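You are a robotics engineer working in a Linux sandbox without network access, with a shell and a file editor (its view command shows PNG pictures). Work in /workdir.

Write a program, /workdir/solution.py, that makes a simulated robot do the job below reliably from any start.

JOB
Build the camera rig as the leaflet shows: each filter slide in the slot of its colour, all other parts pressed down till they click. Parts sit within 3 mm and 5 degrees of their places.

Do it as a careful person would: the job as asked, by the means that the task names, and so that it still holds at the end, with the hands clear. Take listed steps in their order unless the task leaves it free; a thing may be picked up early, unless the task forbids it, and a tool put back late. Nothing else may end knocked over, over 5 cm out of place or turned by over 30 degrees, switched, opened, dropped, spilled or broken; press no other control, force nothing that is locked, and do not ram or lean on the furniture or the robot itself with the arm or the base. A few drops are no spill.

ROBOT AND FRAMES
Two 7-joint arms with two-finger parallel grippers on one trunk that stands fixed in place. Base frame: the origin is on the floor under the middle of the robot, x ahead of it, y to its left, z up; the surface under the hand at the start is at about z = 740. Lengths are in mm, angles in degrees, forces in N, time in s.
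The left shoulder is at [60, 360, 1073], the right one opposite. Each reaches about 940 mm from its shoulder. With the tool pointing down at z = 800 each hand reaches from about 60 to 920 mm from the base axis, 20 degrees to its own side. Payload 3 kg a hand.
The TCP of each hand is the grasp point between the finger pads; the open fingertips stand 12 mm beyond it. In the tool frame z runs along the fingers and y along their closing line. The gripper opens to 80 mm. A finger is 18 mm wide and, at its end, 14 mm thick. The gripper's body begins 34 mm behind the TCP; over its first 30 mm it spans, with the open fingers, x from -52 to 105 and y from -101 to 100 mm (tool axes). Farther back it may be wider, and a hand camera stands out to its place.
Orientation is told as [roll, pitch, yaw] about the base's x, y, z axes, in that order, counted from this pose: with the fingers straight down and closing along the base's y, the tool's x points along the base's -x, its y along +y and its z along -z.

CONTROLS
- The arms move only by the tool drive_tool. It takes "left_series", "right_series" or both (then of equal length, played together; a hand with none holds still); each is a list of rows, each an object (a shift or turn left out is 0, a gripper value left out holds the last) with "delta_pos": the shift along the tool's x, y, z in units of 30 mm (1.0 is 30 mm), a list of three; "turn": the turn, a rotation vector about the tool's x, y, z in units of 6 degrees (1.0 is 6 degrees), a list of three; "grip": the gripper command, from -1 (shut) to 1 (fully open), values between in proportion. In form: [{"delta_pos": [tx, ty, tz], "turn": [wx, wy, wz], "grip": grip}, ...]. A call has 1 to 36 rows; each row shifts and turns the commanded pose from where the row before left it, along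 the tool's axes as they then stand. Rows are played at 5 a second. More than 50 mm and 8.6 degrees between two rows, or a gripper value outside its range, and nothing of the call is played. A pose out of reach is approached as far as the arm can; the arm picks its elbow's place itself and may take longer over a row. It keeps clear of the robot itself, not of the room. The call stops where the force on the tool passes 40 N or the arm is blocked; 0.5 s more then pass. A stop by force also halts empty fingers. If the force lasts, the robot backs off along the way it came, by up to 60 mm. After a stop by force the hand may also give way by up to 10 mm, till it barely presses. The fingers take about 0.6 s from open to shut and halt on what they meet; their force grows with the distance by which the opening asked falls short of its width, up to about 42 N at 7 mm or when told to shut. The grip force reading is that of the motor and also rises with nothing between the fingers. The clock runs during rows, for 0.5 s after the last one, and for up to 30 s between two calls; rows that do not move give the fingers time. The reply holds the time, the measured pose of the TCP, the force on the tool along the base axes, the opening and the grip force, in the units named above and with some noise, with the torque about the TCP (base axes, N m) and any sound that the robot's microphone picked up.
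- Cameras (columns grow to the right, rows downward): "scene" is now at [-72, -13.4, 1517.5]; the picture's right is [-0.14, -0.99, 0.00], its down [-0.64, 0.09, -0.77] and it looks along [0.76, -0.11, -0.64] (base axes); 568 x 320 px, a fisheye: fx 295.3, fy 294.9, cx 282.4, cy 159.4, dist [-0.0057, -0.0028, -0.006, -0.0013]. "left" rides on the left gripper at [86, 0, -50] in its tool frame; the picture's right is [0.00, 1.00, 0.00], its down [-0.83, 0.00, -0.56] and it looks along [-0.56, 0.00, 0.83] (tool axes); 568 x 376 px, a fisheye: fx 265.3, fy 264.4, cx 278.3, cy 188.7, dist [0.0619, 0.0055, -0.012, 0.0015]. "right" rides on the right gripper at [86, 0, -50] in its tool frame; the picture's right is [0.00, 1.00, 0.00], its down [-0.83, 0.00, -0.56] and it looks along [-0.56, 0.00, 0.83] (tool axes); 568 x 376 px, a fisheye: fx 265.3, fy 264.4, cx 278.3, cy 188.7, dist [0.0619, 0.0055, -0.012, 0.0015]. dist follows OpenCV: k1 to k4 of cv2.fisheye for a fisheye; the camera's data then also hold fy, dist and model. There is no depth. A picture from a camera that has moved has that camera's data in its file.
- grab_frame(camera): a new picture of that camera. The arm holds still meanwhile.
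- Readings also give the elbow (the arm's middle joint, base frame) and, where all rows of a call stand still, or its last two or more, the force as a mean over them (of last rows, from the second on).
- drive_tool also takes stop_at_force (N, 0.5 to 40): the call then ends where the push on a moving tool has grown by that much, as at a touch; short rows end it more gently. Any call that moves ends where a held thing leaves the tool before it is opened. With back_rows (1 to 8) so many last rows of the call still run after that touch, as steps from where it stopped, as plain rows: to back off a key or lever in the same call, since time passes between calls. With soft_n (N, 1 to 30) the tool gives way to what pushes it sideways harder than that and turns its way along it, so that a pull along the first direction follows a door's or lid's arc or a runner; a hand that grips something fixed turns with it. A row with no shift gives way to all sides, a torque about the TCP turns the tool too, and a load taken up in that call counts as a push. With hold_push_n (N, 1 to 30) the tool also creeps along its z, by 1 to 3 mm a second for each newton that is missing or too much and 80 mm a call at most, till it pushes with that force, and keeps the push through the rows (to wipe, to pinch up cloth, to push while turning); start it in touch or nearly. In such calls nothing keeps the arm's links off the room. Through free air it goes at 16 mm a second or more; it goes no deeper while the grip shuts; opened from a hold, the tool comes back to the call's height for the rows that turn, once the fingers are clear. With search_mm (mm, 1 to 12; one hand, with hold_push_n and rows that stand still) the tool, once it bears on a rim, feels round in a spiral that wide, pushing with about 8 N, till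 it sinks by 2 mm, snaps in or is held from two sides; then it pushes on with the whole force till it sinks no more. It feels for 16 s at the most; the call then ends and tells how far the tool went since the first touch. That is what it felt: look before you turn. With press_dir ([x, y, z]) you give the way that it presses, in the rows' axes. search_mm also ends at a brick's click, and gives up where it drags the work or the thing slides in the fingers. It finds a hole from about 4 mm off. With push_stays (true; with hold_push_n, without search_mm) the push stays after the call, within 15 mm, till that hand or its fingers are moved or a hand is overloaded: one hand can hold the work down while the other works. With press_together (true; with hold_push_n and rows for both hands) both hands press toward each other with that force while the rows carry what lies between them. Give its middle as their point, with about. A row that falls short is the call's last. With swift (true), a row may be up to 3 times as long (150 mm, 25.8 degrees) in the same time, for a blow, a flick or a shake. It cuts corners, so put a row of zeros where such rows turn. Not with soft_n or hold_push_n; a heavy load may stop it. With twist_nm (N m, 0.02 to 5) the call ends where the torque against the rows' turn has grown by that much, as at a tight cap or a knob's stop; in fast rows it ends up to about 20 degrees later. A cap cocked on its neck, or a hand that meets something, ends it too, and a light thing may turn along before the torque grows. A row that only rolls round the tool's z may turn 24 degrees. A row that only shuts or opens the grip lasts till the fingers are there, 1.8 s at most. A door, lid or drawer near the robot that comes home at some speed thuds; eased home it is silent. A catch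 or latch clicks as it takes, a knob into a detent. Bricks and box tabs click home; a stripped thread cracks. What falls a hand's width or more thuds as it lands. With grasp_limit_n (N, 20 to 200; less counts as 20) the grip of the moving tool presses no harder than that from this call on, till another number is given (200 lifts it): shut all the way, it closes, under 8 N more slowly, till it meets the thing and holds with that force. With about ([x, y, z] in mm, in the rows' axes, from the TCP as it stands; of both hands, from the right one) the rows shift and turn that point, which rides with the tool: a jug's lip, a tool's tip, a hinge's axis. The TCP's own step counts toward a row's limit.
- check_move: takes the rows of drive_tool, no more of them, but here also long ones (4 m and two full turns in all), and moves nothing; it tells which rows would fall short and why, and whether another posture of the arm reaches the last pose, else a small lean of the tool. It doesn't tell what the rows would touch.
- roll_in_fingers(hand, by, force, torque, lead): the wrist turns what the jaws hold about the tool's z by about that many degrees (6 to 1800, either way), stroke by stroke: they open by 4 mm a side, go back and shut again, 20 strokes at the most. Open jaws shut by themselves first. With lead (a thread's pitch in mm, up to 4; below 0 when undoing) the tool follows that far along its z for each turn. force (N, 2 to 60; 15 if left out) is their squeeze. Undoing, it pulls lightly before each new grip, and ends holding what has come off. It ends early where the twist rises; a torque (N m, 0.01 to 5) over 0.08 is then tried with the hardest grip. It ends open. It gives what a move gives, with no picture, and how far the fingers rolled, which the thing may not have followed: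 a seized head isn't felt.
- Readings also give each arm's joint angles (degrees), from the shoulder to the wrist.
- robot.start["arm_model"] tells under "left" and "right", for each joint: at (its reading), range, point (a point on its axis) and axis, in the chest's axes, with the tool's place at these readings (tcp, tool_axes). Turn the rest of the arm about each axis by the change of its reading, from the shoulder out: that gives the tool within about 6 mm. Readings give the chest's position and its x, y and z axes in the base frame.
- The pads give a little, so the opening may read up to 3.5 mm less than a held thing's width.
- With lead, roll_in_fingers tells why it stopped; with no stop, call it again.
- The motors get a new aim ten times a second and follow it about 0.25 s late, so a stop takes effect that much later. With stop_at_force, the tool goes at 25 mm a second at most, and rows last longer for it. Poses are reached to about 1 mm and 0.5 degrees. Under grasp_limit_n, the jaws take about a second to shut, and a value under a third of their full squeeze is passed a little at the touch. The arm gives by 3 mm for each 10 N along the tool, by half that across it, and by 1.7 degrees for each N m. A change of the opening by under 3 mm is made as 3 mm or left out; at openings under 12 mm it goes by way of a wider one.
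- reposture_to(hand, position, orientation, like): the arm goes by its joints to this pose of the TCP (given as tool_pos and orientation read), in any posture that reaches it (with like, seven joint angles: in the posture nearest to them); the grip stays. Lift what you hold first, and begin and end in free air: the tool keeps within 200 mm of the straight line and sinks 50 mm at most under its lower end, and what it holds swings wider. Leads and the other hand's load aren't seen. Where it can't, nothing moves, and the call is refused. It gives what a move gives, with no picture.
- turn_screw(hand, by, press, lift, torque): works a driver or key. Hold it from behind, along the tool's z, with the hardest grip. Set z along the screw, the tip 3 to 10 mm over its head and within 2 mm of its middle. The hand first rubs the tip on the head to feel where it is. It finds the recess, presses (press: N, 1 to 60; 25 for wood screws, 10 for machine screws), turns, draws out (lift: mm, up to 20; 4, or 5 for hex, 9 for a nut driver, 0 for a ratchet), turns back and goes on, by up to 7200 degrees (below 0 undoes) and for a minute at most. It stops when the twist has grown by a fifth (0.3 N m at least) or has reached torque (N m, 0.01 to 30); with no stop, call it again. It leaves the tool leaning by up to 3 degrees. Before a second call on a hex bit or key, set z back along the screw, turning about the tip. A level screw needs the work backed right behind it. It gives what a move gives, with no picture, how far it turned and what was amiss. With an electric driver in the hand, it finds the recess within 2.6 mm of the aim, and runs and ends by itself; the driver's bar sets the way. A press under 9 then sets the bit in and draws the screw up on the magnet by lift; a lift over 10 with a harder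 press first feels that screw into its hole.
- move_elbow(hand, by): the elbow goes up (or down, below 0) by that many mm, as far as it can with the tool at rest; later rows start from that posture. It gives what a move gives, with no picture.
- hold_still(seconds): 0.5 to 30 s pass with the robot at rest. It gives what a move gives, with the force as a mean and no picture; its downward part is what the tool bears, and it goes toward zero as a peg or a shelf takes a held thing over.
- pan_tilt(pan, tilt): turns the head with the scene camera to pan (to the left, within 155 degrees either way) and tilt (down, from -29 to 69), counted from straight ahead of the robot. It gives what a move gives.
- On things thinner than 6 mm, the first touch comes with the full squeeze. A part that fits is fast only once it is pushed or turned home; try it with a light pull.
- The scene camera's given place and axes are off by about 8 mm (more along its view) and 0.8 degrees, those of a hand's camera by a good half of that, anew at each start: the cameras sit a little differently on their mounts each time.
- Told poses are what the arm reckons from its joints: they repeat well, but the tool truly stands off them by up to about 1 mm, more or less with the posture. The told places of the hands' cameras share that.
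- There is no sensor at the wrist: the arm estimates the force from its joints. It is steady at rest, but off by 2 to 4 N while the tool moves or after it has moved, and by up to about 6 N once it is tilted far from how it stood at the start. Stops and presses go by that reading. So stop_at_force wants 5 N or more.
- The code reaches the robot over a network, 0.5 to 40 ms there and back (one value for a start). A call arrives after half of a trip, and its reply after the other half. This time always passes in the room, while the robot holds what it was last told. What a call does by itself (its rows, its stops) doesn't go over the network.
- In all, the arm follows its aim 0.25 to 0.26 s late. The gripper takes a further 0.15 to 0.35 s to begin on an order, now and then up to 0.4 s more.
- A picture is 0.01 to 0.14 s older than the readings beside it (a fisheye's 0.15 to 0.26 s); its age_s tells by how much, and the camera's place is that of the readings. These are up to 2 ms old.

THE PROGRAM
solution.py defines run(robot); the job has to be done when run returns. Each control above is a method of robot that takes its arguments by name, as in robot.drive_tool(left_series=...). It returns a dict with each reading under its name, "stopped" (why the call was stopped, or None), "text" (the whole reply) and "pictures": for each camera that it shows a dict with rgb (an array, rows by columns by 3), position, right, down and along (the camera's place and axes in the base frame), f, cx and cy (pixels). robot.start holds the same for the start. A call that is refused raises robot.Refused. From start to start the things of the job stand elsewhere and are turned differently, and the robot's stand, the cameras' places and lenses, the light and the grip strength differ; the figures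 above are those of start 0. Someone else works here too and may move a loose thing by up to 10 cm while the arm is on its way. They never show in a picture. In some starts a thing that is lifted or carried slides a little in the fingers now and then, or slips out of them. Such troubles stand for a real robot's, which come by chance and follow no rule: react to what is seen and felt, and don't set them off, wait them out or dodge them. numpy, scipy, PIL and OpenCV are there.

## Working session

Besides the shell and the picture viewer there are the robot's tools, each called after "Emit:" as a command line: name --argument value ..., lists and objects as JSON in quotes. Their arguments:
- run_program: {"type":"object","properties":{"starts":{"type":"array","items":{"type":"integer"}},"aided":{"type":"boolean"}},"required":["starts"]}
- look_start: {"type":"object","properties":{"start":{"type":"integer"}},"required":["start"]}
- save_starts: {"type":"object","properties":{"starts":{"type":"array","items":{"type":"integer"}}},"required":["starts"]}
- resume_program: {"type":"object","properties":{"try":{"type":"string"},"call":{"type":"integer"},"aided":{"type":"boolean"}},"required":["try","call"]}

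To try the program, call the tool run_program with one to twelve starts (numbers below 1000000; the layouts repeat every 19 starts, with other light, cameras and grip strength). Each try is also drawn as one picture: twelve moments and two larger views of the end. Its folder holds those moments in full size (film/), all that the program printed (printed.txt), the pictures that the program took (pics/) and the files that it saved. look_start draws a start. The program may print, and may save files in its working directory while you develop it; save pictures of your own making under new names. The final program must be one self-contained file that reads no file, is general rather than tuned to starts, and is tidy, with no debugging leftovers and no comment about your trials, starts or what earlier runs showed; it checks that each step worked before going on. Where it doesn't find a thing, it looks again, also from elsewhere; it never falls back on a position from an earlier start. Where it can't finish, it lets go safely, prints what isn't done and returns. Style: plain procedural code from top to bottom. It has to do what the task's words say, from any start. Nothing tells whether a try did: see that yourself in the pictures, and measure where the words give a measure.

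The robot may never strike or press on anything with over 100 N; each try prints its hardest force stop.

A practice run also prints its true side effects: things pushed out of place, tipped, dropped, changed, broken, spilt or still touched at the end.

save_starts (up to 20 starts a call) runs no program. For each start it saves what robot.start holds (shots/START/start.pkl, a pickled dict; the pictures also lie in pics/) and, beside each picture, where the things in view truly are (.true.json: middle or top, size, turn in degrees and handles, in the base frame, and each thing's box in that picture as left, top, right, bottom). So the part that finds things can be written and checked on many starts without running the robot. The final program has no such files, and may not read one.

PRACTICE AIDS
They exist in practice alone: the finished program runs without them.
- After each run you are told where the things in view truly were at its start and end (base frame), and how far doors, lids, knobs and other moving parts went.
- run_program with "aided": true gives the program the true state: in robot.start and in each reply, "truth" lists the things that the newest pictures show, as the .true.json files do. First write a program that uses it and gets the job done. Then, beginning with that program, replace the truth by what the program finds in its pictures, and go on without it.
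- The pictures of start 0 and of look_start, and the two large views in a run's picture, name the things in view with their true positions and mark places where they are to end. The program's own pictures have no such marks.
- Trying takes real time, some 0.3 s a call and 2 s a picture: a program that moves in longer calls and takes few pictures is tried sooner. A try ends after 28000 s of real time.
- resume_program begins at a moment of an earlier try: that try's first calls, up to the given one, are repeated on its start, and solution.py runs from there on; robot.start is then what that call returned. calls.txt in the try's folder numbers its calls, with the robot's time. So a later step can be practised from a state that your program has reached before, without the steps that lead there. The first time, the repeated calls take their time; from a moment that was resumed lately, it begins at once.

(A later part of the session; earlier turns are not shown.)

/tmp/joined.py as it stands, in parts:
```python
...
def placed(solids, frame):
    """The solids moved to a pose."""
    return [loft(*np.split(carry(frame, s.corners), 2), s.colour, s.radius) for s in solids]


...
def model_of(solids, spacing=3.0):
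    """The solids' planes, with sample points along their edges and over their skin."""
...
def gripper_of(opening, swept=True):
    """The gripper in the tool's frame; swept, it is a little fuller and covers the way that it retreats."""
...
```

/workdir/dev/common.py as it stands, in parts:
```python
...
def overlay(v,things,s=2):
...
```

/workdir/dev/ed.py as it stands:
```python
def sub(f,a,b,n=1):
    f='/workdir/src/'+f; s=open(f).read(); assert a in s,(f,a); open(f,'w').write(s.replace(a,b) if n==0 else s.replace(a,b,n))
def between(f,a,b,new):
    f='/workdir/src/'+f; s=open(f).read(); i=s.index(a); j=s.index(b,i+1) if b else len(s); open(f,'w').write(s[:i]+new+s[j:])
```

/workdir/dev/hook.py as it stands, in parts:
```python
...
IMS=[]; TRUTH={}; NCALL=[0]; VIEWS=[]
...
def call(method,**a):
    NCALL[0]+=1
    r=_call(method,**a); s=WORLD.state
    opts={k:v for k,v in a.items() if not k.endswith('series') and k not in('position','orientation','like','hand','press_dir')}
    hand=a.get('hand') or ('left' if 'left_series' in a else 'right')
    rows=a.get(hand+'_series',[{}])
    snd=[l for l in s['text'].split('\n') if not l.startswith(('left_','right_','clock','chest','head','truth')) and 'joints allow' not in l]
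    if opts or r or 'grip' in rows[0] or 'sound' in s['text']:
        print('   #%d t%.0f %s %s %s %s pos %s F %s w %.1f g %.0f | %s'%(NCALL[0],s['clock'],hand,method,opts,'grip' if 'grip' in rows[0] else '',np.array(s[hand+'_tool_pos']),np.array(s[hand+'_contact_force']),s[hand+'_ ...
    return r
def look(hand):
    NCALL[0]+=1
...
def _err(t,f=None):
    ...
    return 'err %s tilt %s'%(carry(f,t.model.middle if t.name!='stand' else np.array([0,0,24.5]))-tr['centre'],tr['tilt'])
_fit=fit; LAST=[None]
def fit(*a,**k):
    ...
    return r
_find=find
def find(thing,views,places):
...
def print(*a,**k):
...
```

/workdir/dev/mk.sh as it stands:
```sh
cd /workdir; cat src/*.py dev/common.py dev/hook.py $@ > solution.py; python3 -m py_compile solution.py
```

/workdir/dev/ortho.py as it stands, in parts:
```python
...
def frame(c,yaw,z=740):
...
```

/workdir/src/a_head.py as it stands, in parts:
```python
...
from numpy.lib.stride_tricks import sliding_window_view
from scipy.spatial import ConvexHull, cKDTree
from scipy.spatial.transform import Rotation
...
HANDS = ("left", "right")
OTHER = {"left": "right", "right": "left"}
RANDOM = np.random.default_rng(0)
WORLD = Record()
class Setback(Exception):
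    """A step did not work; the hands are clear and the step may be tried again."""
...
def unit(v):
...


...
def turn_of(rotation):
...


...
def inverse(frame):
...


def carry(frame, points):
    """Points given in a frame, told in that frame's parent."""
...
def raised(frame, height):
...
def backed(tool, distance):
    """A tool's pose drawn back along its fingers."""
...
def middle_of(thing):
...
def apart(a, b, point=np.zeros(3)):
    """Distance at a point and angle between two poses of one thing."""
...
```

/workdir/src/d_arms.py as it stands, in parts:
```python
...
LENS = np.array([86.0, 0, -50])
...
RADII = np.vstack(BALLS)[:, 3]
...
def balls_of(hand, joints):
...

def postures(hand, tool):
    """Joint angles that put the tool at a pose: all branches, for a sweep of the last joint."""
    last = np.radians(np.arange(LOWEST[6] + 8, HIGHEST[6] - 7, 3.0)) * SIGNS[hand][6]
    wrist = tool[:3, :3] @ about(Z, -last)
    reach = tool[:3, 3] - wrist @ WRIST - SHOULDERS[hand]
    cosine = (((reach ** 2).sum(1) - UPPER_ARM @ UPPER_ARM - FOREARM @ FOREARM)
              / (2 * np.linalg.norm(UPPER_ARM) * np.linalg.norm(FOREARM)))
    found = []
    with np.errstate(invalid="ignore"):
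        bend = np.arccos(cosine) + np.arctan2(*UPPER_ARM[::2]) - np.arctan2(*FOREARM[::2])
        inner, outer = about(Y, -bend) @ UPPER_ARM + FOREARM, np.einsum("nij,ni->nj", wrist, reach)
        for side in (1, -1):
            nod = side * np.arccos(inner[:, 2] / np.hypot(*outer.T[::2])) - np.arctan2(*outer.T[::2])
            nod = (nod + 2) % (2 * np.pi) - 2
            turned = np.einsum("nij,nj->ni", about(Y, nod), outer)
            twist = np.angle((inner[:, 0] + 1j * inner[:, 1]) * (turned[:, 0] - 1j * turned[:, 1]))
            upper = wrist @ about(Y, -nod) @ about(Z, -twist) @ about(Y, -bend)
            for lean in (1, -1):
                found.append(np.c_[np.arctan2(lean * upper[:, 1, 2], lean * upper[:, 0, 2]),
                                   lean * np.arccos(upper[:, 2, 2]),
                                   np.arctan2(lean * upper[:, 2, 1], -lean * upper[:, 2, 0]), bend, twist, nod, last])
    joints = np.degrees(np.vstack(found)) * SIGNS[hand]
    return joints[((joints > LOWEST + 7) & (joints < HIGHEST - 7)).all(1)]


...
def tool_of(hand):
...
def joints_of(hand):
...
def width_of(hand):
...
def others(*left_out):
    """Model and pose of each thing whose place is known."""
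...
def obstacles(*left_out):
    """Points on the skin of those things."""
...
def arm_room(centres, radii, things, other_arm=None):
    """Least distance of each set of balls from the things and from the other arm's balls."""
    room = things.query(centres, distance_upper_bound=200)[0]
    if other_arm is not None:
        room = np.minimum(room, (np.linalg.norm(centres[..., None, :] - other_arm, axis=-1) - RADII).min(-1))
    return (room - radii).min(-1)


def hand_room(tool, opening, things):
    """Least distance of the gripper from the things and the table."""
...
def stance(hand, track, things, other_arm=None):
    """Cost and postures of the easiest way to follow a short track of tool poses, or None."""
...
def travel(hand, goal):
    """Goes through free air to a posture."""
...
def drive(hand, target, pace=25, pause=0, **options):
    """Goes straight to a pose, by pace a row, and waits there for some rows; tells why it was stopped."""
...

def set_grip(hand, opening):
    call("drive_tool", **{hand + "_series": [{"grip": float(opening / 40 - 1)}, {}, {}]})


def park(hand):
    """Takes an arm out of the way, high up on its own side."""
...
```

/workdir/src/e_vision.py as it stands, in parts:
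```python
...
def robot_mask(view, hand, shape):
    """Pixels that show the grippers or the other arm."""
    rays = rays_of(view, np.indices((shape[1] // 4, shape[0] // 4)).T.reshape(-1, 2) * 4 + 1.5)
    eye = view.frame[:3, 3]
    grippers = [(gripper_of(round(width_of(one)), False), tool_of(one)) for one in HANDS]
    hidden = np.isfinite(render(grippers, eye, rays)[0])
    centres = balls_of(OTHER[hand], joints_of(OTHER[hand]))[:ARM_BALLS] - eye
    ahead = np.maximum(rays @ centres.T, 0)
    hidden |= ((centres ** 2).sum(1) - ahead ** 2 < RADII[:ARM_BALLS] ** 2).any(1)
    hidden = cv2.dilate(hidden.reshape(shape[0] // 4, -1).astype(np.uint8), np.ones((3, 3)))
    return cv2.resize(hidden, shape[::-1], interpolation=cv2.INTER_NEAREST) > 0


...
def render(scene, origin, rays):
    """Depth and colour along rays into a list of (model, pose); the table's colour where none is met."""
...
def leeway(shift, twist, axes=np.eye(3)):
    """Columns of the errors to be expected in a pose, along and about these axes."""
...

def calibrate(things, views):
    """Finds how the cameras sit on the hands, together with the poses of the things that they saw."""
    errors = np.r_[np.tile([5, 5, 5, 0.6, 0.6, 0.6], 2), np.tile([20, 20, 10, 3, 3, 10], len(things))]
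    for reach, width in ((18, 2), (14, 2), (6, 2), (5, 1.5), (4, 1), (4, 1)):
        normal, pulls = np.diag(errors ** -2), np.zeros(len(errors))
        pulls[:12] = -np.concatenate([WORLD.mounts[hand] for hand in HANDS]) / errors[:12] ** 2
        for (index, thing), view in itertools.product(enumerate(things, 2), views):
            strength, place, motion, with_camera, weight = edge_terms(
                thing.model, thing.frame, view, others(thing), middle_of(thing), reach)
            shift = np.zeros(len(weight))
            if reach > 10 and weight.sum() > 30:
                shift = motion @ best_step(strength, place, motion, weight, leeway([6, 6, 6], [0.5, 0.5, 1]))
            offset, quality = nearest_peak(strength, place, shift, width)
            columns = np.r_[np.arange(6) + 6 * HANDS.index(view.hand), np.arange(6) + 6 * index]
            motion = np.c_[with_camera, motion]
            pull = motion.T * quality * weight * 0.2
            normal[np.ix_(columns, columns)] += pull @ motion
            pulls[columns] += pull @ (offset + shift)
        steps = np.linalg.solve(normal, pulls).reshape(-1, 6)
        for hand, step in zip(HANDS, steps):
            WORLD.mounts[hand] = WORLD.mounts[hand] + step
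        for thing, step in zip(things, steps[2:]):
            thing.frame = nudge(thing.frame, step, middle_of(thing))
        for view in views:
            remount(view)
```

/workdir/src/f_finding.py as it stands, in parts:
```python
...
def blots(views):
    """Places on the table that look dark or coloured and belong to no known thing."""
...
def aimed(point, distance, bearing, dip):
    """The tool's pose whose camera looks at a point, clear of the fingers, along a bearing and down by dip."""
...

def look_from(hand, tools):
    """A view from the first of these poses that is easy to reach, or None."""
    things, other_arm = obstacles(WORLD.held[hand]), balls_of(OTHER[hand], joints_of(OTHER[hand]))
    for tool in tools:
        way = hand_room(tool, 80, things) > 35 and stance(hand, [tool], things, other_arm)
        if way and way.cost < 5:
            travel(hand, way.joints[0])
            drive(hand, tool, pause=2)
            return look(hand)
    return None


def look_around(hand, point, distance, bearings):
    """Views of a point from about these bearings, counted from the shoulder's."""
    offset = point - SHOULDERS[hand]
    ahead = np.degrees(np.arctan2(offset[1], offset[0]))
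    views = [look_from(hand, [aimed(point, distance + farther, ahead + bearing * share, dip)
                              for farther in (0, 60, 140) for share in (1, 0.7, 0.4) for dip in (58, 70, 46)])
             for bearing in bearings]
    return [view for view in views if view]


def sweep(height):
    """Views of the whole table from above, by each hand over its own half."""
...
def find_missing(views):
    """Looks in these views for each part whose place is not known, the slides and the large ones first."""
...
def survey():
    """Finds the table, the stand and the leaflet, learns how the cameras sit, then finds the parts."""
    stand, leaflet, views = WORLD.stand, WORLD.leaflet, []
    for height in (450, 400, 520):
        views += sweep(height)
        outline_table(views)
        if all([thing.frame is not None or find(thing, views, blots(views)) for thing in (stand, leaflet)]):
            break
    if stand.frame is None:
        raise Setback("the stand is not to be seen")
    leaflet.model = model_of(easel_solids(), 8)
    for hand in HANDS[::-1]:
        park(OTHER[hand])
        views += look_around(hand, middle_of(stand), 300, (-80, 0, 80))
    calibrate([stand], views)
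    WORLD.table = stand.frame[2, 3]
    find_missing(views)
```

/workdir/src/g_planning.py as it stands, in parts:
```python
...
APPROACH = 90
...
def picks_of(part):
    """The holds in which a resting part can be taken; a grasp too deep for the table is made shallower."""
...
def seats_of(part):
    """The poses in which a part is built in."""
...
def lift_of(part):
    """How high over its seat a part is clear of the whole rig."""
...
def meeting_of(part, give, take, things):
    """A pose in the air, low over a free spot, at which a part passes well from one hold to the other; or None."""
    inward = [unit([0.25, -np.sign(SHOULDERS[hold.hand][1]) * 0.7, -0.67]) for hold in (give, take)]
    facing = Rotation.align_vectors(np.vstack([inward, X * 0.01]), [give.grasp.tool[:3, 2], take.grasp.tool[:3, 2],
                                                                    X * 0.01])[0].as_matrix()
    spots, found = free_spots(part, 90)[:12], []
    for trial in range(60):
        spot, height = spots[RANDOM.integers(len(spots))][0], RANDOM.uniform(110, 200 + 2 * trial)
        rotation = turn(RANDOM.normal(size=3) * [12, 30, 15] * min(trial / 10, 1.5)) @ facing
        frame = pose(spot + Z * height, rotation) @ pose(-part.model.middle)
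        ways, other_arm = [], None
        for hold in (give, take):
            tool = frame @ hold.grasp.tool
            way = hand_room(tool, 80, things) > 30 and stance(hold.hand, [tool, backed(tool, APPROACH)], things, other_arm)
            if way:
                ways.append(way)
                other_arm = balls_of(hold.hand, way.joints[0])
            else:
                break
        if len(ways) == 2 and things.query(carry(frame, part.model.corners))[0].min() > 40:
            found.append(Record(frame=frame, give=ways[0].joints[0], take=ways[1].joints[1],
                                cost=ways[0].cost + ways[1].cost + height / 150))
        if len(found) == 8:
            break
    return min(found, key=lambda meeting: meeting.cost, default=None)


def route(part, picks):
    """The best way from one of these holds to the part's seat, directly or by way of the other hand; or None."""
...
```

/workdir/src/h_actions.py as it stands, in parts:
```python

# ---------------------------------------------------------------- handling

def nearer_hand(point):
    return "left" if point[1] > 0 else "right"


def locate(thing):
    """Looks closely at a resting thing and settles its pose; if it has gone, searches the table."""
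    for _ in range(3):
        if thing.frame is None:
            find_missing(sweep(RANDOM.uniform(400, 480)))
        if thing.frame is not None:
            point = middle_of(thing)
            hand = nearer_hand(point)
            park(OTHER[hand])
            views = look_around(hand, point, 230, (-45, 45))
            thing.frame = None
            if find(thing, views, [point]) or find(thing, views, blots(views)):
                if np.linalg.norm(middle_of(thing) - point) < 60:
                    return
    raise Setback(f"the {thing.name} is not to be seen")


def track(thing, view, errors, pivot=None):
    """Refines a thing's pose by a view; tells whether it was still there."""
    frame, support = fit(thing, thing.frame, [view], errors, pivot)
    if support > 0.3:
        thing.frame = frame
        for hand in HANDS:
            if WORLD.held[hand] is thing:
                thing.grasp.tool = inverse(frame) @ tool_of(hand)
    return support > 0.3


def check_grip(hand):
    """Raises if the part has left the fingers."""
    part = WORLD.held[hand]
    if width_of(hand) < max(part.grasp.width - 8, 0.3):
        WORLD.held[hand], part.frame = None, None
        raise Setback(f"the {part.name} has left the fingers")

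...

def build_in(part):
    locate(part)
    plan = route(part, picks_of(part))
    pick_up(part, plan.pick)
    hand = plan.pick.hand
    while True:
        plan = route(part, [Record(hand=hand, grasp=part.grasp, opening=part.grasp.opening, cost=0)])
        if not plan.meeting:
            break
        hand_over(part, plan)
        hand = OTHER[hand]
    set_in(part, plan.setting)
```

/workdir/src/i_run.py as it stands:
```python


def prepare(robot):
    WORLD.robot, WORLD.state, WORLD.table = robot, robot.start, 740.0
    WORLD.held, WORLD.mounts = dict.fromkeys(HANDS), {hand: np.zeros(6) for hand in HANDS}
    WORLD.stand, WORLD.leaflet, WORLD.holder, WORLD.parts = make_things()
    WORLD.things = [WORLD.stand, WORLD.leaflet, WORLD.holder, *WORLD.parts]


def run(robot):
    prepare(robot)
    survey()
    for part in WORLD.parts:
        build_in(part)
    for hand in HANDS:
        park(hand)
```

```bash
cd /workdir && python3 - <<'E'
exec(open('dev/ed.py').read())
# arms
sub('d_arms.py','''def postures(''','''def arm_of(hand, joints=None):
    """Centre and radius of each ball of an arm, as it stands or in all the given postures."""
    centres = balls_of(hand, joints_of(hand) if joints is None else joints)
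    return np.c_[centres.reshape(-1, 3), np.resize(RADII, centres.size // 3)]


def postures(''')
sub('d_arms.py','''(np.linalg.norm(centres[..., None, :] - other_arm, axis=-1) - RADII).min(-1))''','''(np.linalg.norm(centres[..., None, :] - other_arm[:, :3], axis=-1)
                                 - other_arm[:, 3]).min(-1))''')
sub('d_arms.py','balls_of(OTHER[hand], joints_of(OTHER[hand]))','arm_of(OTHER[hand])')
sub('g_planning.py','other_arm = balls_of(hold.hand, way.joints[0])','other_arm = arm_of(hold.hand, way.joints)')
sub('d_arms.py','''def set_grip(''','''def shift(hand, step):
    """Shifts the commanded pose a little and waits; gives the force on the tool."""
    row = {"delta_pos": (step @ tool_of(hand)[:3, :3] / 30).tolist()}
    call("drive_tool", **{hand + "_series": [row, {}, {}]})
    return np.array(WORLD.state[hand + "_contact_force"])


def set_grip(''')
between('f_finding.py','def look_from(','def look_around','''def look_from(hand, tools, other_arm=None):
    """A view from the first of these poses that is easy to reach, or None."""
    things = obstacles(WORLD.held[hand])
    other_arm = arm_of(OTHER[hand]) if other_arm is None else other_arm
    for tool in tools:
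        way = hand_room(tool, 80, things) > 30 and stance(hand, [tool], things, other_arm)
        if way and way.cost < 5 and arm_room(balls_of(hand, way.joints[0]), RADII, things, other_arm) > 15:
            if width_of(hand) < 70:
                set_grip(hand, 80)
            travel(hand, way.joints[0])
            drive(hand, tool, pause=2)
            return look(hand)
    return None


''')
between('e_vision.py','def calibrate(','        normal, pulls','''def calibrate(things, views, errors, stages):
    """Finds how the cameras sit on the hands together with the poses of things, each within its errors."""
    prior = block_diag(*[np.linalg.inv(one @ one.T) for one in errors])
    total = np.zeros(len(prior))
    for reach, width in stages:
''')
between('e_vision.py','        normal, pulls','        for (index','''        normal, pulls = prior.copy(), -prior @ total
''')
sub('e_vision.py','''        steps = np.linalg.solve(normal, pulls).reshape(-1, 6)
''','''        steps = np.linalg.solve(normal, pulls).reshape(-1, 6)
        total += steps.ravel()
''')
sub('a_head.py','from scipy.spatial import Conv','from scipy.linalg import block_diag\nfrom scipy.spatial import Conv')
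sub('f_finding.py','''    calibrate([stand], views)
''','''    calibrate([stand], views, [leeway([5] * 3, [0.6] * 3)] * 2 + [leeway([20] * 3, [3] * 3)],
              [(18, 2), (14, 2), (6, 2), (5, 1.5), (4, 1), (4, 1)])
''')
open('src/h_actions.py','w').write('''

# ---------------------------------------------------------------- handling

def holder_of(part):
    return next((hand for hand in HANDS if WORLD.held[hand] is part), None)


def place(thing, frame):
    """Notes a thing's pose and, if it is held, how it sits in the fingers."""
    thing.frame = frame
    if holder_of(thing):
        thing.grasp.tool = inverse(frame) @ tool_of(holder_of(thing))


def locate(thing):
    """Looks closely at a resting thing and settles its pose; if it has gone, searches the table."""
    for _ in range(3):
        if thing.frame is None:
            find_missing(sweep(RANDOM.uniform(400, 480)))
        if thing.frame is not None:
            point = middle_of(thing)
            hand = "left" if point[1] > 0 else "right"
            park(OTHER[hand])
            views = look_around(hand, point, 230, (-45, 45))
            thing.frame = None
            if find(thing, views, [point]) or find(thing, views, blots(views)):
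                if np.linalg.norm(middle_of(thing) - point) < 60:
                    return
    raise Setback(f"the {thing.name} is not to be seen")


def track(thing, views, errors, pivot=None):
    """Refines a thing's pose, allowing for some multiples of the errors; tells whether it was still there."""
    fits = [(fit(thing, thing.frame, views, errors * wide, pivot), wide) for wide in (1, 3)]
    (frame, support), _ = max(fits, key=lambda entry: entry[0][1] - 0.03 * entry[1])
    if support > 0.28:
        place(thing, frame)
    return support > 0.28


def check_grip(hand):
    """Raises if the part has left the fingers."""
    part = WORLD.held[hand]
    if width_of(hand) < 0.5:
        WORLD.held[hand], part.frame = None, None
        raise Setback(f"the {part.name} has left the fingers")


def measure(hand, views):
    """Finds how the part sits in the fingers."""
    check_grip(hand)
    part, tool = WORLD.held[hand], tool_of(hand)
    if not any(track(part, views, leeway([1.5 * wide, 0.8, 1.5 * wide], [0.6, 2 * wide, 0.6], tool[:3, :3]), tool[:3, 3])
               for wide in (1, 3)):
        raise Setback(f"the {part.name} cannot be made out in the fingers")


def close_in(part, hold, errors):
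    """Comes along the fingers to a grasp, steering by pictures, and shuts the fingers on the part."""
    hand, grasp = hold.hand, hold.grasp
    for distance in (APPROACH, 40):
        drive(hand, backed(part.frame @ grasp.tool, distance), pause=2)
        if not track(part, [look(hand)], errors):
            drive(hand, backed(tool_of(hand), APPROACH - distance))
            raise Setback(f"the {part.name} is not where it was")
    stopped = drive(hand, part.frame @ grasp.tool, pace=5, stop_at_force=10)
    if not stopped:
        set_grip(hand, 0)
    if stopped or not max(grasp.width - 5, 0.5) < width_of(hand) < grasp.width + 3:
        let_go(hand, hold.opening)
        raise Setback(f"the {hand} hand missed the {part.name}")
    part.grasp = Record(**{**vars(grasp), "tool": inverse(part.frame) @ tool_of(hand), "openings": [hold.opening]})
    WORLD.held[hand], WORLD.held[OTHER[hand]] = part, None


def let_go(hand, opening):
    """Opens the fingers and draws them back."""
    WORLD.held[hand] = None
    set_grip(hand, opening)
    drive(hand, backed(tool_of(hand), 25), pace=8)
    drive(hand, backed(tool_of(hand), APPROACH - 25), pause=2)


def pick_up(part, hold):
    hand = hold.hand
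    park(OTHER[hand])
    set_grip(hand, hold.opening)
    travel(hand, hold.joints[0])
    close_in(part, hold, leeway([2, 2, 0.7], [0.3, 0.3, 1.5]))
    drive(hand, raised(tool_of(hand), 25), pace=6)
    drive(hand, raised(tool_of(hand), 45), pace=12, pause=2)
    measure(hand, [look(hand)])


def hand_over(part, plan):
    """Passes a part to the other hand."""
    giver, taker, opening = plan.pick.hand, plan.setting.hand, part.grasp.openings[0]
    park(taker)
    travel(giver, plan.meeting.give)
    drive(giver, plan.meeting.frame @ part.grasp.tool, pause=2)
    measure(giver, [look(giver)])
    set_grip(taker, plan.setting.opening)
    travel(taker, plan.meeting.take)
    close_in(part, plan.setting, leeway([2, 2, 2], [1.5, 1.5, 1.5]))
    let_go(giver, opening)
    park(giver)
    measure(taker, [look(taker)])


def watch_from_side(part, setting):
    """Brings the free hand to where it sees the seat across the holding hand's line of sight."""
    hand, tool = OTHER[setting.hand], setting.frame @ part.grasp.tool
    point = carry(setting.frame, Z * (part.depth + 20))
    points = carry(raised(setting.frame, part.depth + 10), part.model.skin[::9])
    scene = others(part) + [(gripper_of(round(part.grasp.width), False), raised(tool, part.depth + 10))]

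    def worth(candidate):
        eye = carry(candidate, LENS)
        shown = render(scene, eye, unit(points - eye))[0] > np.linalg.norm(points - eye, axis=1)
        return shown.mean() * (0.5 + min(abs(unit(point - eye) @ tool[:3, 1]), 0.6)) / np.linalg.norm(point - eye)

    tools = [aimed(point, distance, bearing, dip)
             for distance in (240, 300) for dip in (28, 42) for bearing in range(0, 360, 15)]
    return look_from(hand, sorted(tools, key=worth, reverse=True), arm_of(setting.hand, setting.joints))


def compare(part, hands):
    """Measures the part and the rig in the same pictures; gives the seat that the part is nearest to."""
    views, stand, mounts = [look(hand) for hand in hands], WORLD.stand, dict(WORLD.mounts)
    if not track(stand, views, leeway([1, 1, 0.5], [0.1, 0.1, 0.4])):
        stand.frame = None
        raise Setback("the stand is not where it was")
    if holder_of(part):
        measure(holder_of(part), views)
    elif not track(part, views, leeway([1.5] * 3, [1] * 3)):
        raise Setback(f"the {part.name} is not on the rig")
    calibrate([stand, part], views, [leeway([0.7] * 3, [0.1] * 3)] * 2
              + [leeway([1, 1, 0.3], [0.1, 0.1, 0.4]), leeway([1.5] * 3, [1] * 3)], [(6, 2), (4, 1.3), (4, 1)])
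    WORLD.mounts = mounts
    place(part, part.frame)
    return min(seats_of(part), key=lambda seat: apart(seat, part.frame)[1])


def press(hand):
    """Pushes straight down, ever harder, till a click is heard, and eases off again; tells whether it came."""
    start, pushed = tool_of(hand)[:3, 3], np.zeros(3)
    rest = force = shift(hand, pushed)
    for _ in range(16):
        step = (force - rest) * [1, 1, 0] / 6 - 2 * Z
        force, pushed = shift(hand, step), pushed + step
        clicked = heard_click()
        if WORLD.state["stopped"]:
            return clicked
        if clicked or np.linalg.norm(force) > 33:
            break
    shift(hand, tool_of(hand)[:3, 3] - start - pushed)
    return clicked


def heard_click():
    return any(word in line for line in WORLD.state["text"].splitlines() if line.startswith("heard")
               for word in ("snap", "click"))


def insert(hand, part, home):
    """Lowers a part into its socket, feeling for it if need be; tells whether it went home."""
    drive(hand, raised(home, part.depth + 3), pause=1)
    drive(hand, raised(home, -3), pace=4 if part.slide else 1.5, stop_at_force=8)
    clicked = heard_click()
    print("   height", tool_of(hand)[2, 3] - home[2, 3])
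    if tool_of(hand)[2, 3] > home[2, 3] + 3.2:
        call("drive_tool", **{hand + "_series": [{}] * 10}, hold_push_n=12, search_mm=4,
             press_dir=(-Z @ home[:3, :3]).tolist())
        clicked |= heard_click()
        print("   height", tool_of(hand)[2, 3] - home[2, 3])
    return tool_of(hand)[2, 3] < home[2, 3] + 4 and (part.slide or clicked or press(hand))


def set_in(part, setting):
    """Takes a held part to the rig, sets it into its socket and checks it there."""
    hand = setting.hand
    park(OTHER[hand])
    travel(hand, setting.joints[2])
    seat = setting.frame
    drive(hand, raised(seat @ part.grasp.tool, lift_of(part)), pause=2)
    hands = HANDS if watch_from_side(part, setting) else [hand]
    for height in (lift_of(part), part.depth + 8):
        drive(hand, raised(seat @ part.grasp.tool, height), pace=8, pause=2)
        seat = compare(part, hands)
    if not insert(hand, part, seat @ part.grasp.tool):
        drive(hand, raised(tool_of(hand), lift_of(part)), pace=8, pause=2)
        raise Setback(f"the {part.name} did not go home")
    let_go(hand, part.grasp.openings[0])
    seat = compare(part, hands)
    print("off", part.name, np.array(apart(seat, part.frame)), inverse(WORLD.stand.frame) @ part.frame[:, 3])
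    WORLD.stand.model = model_of(WORLD.stand.model.solids + placed(part.model.solids, part.seat), 4)
    part.built, part.frame = True, None


def advance(part):
    """Takes the next step that brings a part nearer to its seat."""
    hand = holder_of(part)
    if not hand:
        locate(part)
        picks = picks_of(part)
        plan = route(part, picks)
        pick_up(part, plan.pick)
        return
    check_grip(hand)
    plan = route(part, [Record(hand=hand, grasp=part.grasp, opening=part.grasp.openings[0], cost=0)])
    if plan.meeting:
        hand_over(part, plan)
    else:
        set_in(part, plan.setting)


def build_in(part):
    for _ in range(8):
        try:
            advance(part)
        except Setback as setback:
            print(setback)
        if part.built:
            return True
    return False
''')
sub('i_run.py','''        build_in(part)
''','''        if not build_in(part):
            break
''')
s=open('dev/hook.py').read()
i=s.index('_fit=fit'); j=s.index('_find=find')
s=s[:i]+'''_fit=fit; LAST=[]
def fit(*a,**k):
    LAST.append(_fit(*a,**k)); return LAST[-1]
def _snap(view,things,text):
    im=overlay(view,things,1).copy(); cv2.putText(im,'%d %s'%(view.n,text),(5,368),0,0.6,(255,255,0),2)
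    IMS[:]=[i for i in IMS if i[0]!=view.n]+[(view.n,im)]
_track=track
def track(thing,views,errors,pivot=None):
    f0=thing.frame; LAST.clear(); r=_track(thing,views,errors,pivot); f=thing.frame
    print('   #%d track %s %s %s d %s %s %s'%(views[-1].n,''.join(v.hand[0] for v in views),thing.name,'/'.join('%.2f'%s for _,s in LAST),carry(f,thing.model.middle)-carry(f0,thing.model.middle),turn_of(f[:3,:3]@f0[:3,:3].T),_err(thing,f)))
    for v in views: _snap(v,[thing],thing.name)
    return r
_calibrate=calibrate
def calibrate(things,views,*a):
    m=dict(WORLD.mounts); _calibrate(things,views,*a)
    print('   calib',*[t.name+' '+_err(t) for t in things],*[WORLD.mounts[h]-m[h] for h in HANDS])
    if len(things)>1:
        for v in views: _snap(v,things,'both')
'''+s[j:]
s=s.replace("if opts or r or 'grip' in rows[0] or 'sound' in s['text']:","if opts or r or 'grip' in rows[0] or 'heard' in s['text'] or (len(rows)==3 and rows[1:]==[{},{}] and 'turn' not in rows[0]):")
open('dev/hook.py','w').write(s)
E
sh dev/mk.sh
```

```text
(no output)
```

Emit:
run_program --starts '[1]' --aided true

```text
start 1: the program ran to its end; ended at 781 s after 503 calls; force stops 0; side effects: rig handle is still touched; picture: runs/013_start1/film.png
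truly, at the start (base frame, mm): camera table stand middle [576.0, -51.0, 764.0], turned 162.0 degrees; orange filter slide middle [603.0, -423.0, 794.0], turned -108.0 degrees; blue filter slide middle [618.0, -378.0, 794.0], turned -108.0 degrees; box camera middle [591.0, 220.0, 768.0], turned 153.0 degrees; block battery middle [817.0, 343.0, 758.0], turned 33.0 degrees; matte box middle [592.0, -238.0, 767.0], turned -107.0 degrees; carrying handle middle [704.0, 103.0, 756.0], turned 9.0 degrees; field monitor middle [742.0, -414.0, 751.0], turned -109.0 degrees; slotted holder middle [611.0, -401.0, 750.0], turned -108.0 degrees
truly, at the end (base frame, mm): camera table stand middle [576.0, -51.0, 764.0], turned 162.0 degrees; orange filter slide middle [479.0, -19.0, 836.0], turned -18.0 degrees; blue filter slide middle [460.0, -13.0, 836.0], turned -18.0 degrees; box camera middle [562.0, -46.0, 821.0], turned 162.0 degrees; block battery middle [674.0, -82.0, 810.0], turned 163.0 degrees; matte box middle [462.0, -13.0, 820.0], turned 162.0 degrees; carrying handle middle [411.0, 469.0, 1106.0], turned -1.0 degrees; field monitor middle [742.0, -414.0, 751.0], turned -109.0 degrees; slotted holder middle [610.0, -401.0, 750.0], turned -108.0 degrees
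the camera did not go home
off camera [1.6 0.3] [-10.3  -0.2  43.5   1. ]
off battery [0.2 0.9] [-102.    -0.2   35.1    1. ]
reposture_to was refused: it found no way there; nothing moved
off matte box [1.7 0.6] [112.9   0.2  33.6   1. ]
off blue slide [2.  1.1] [123.4   0.4  47.4   1. ]
off orange slide [1.5 1.2] [103.4  -0.2  48.2   1. ]
the right hand missed the handle
the right hand missed the handle
the right hand missed the handle
the right hand missed the handle
the right hand missed the handle
the right hand missed the handle
the right hand missed the handle
clock 781.4 calls 503
```

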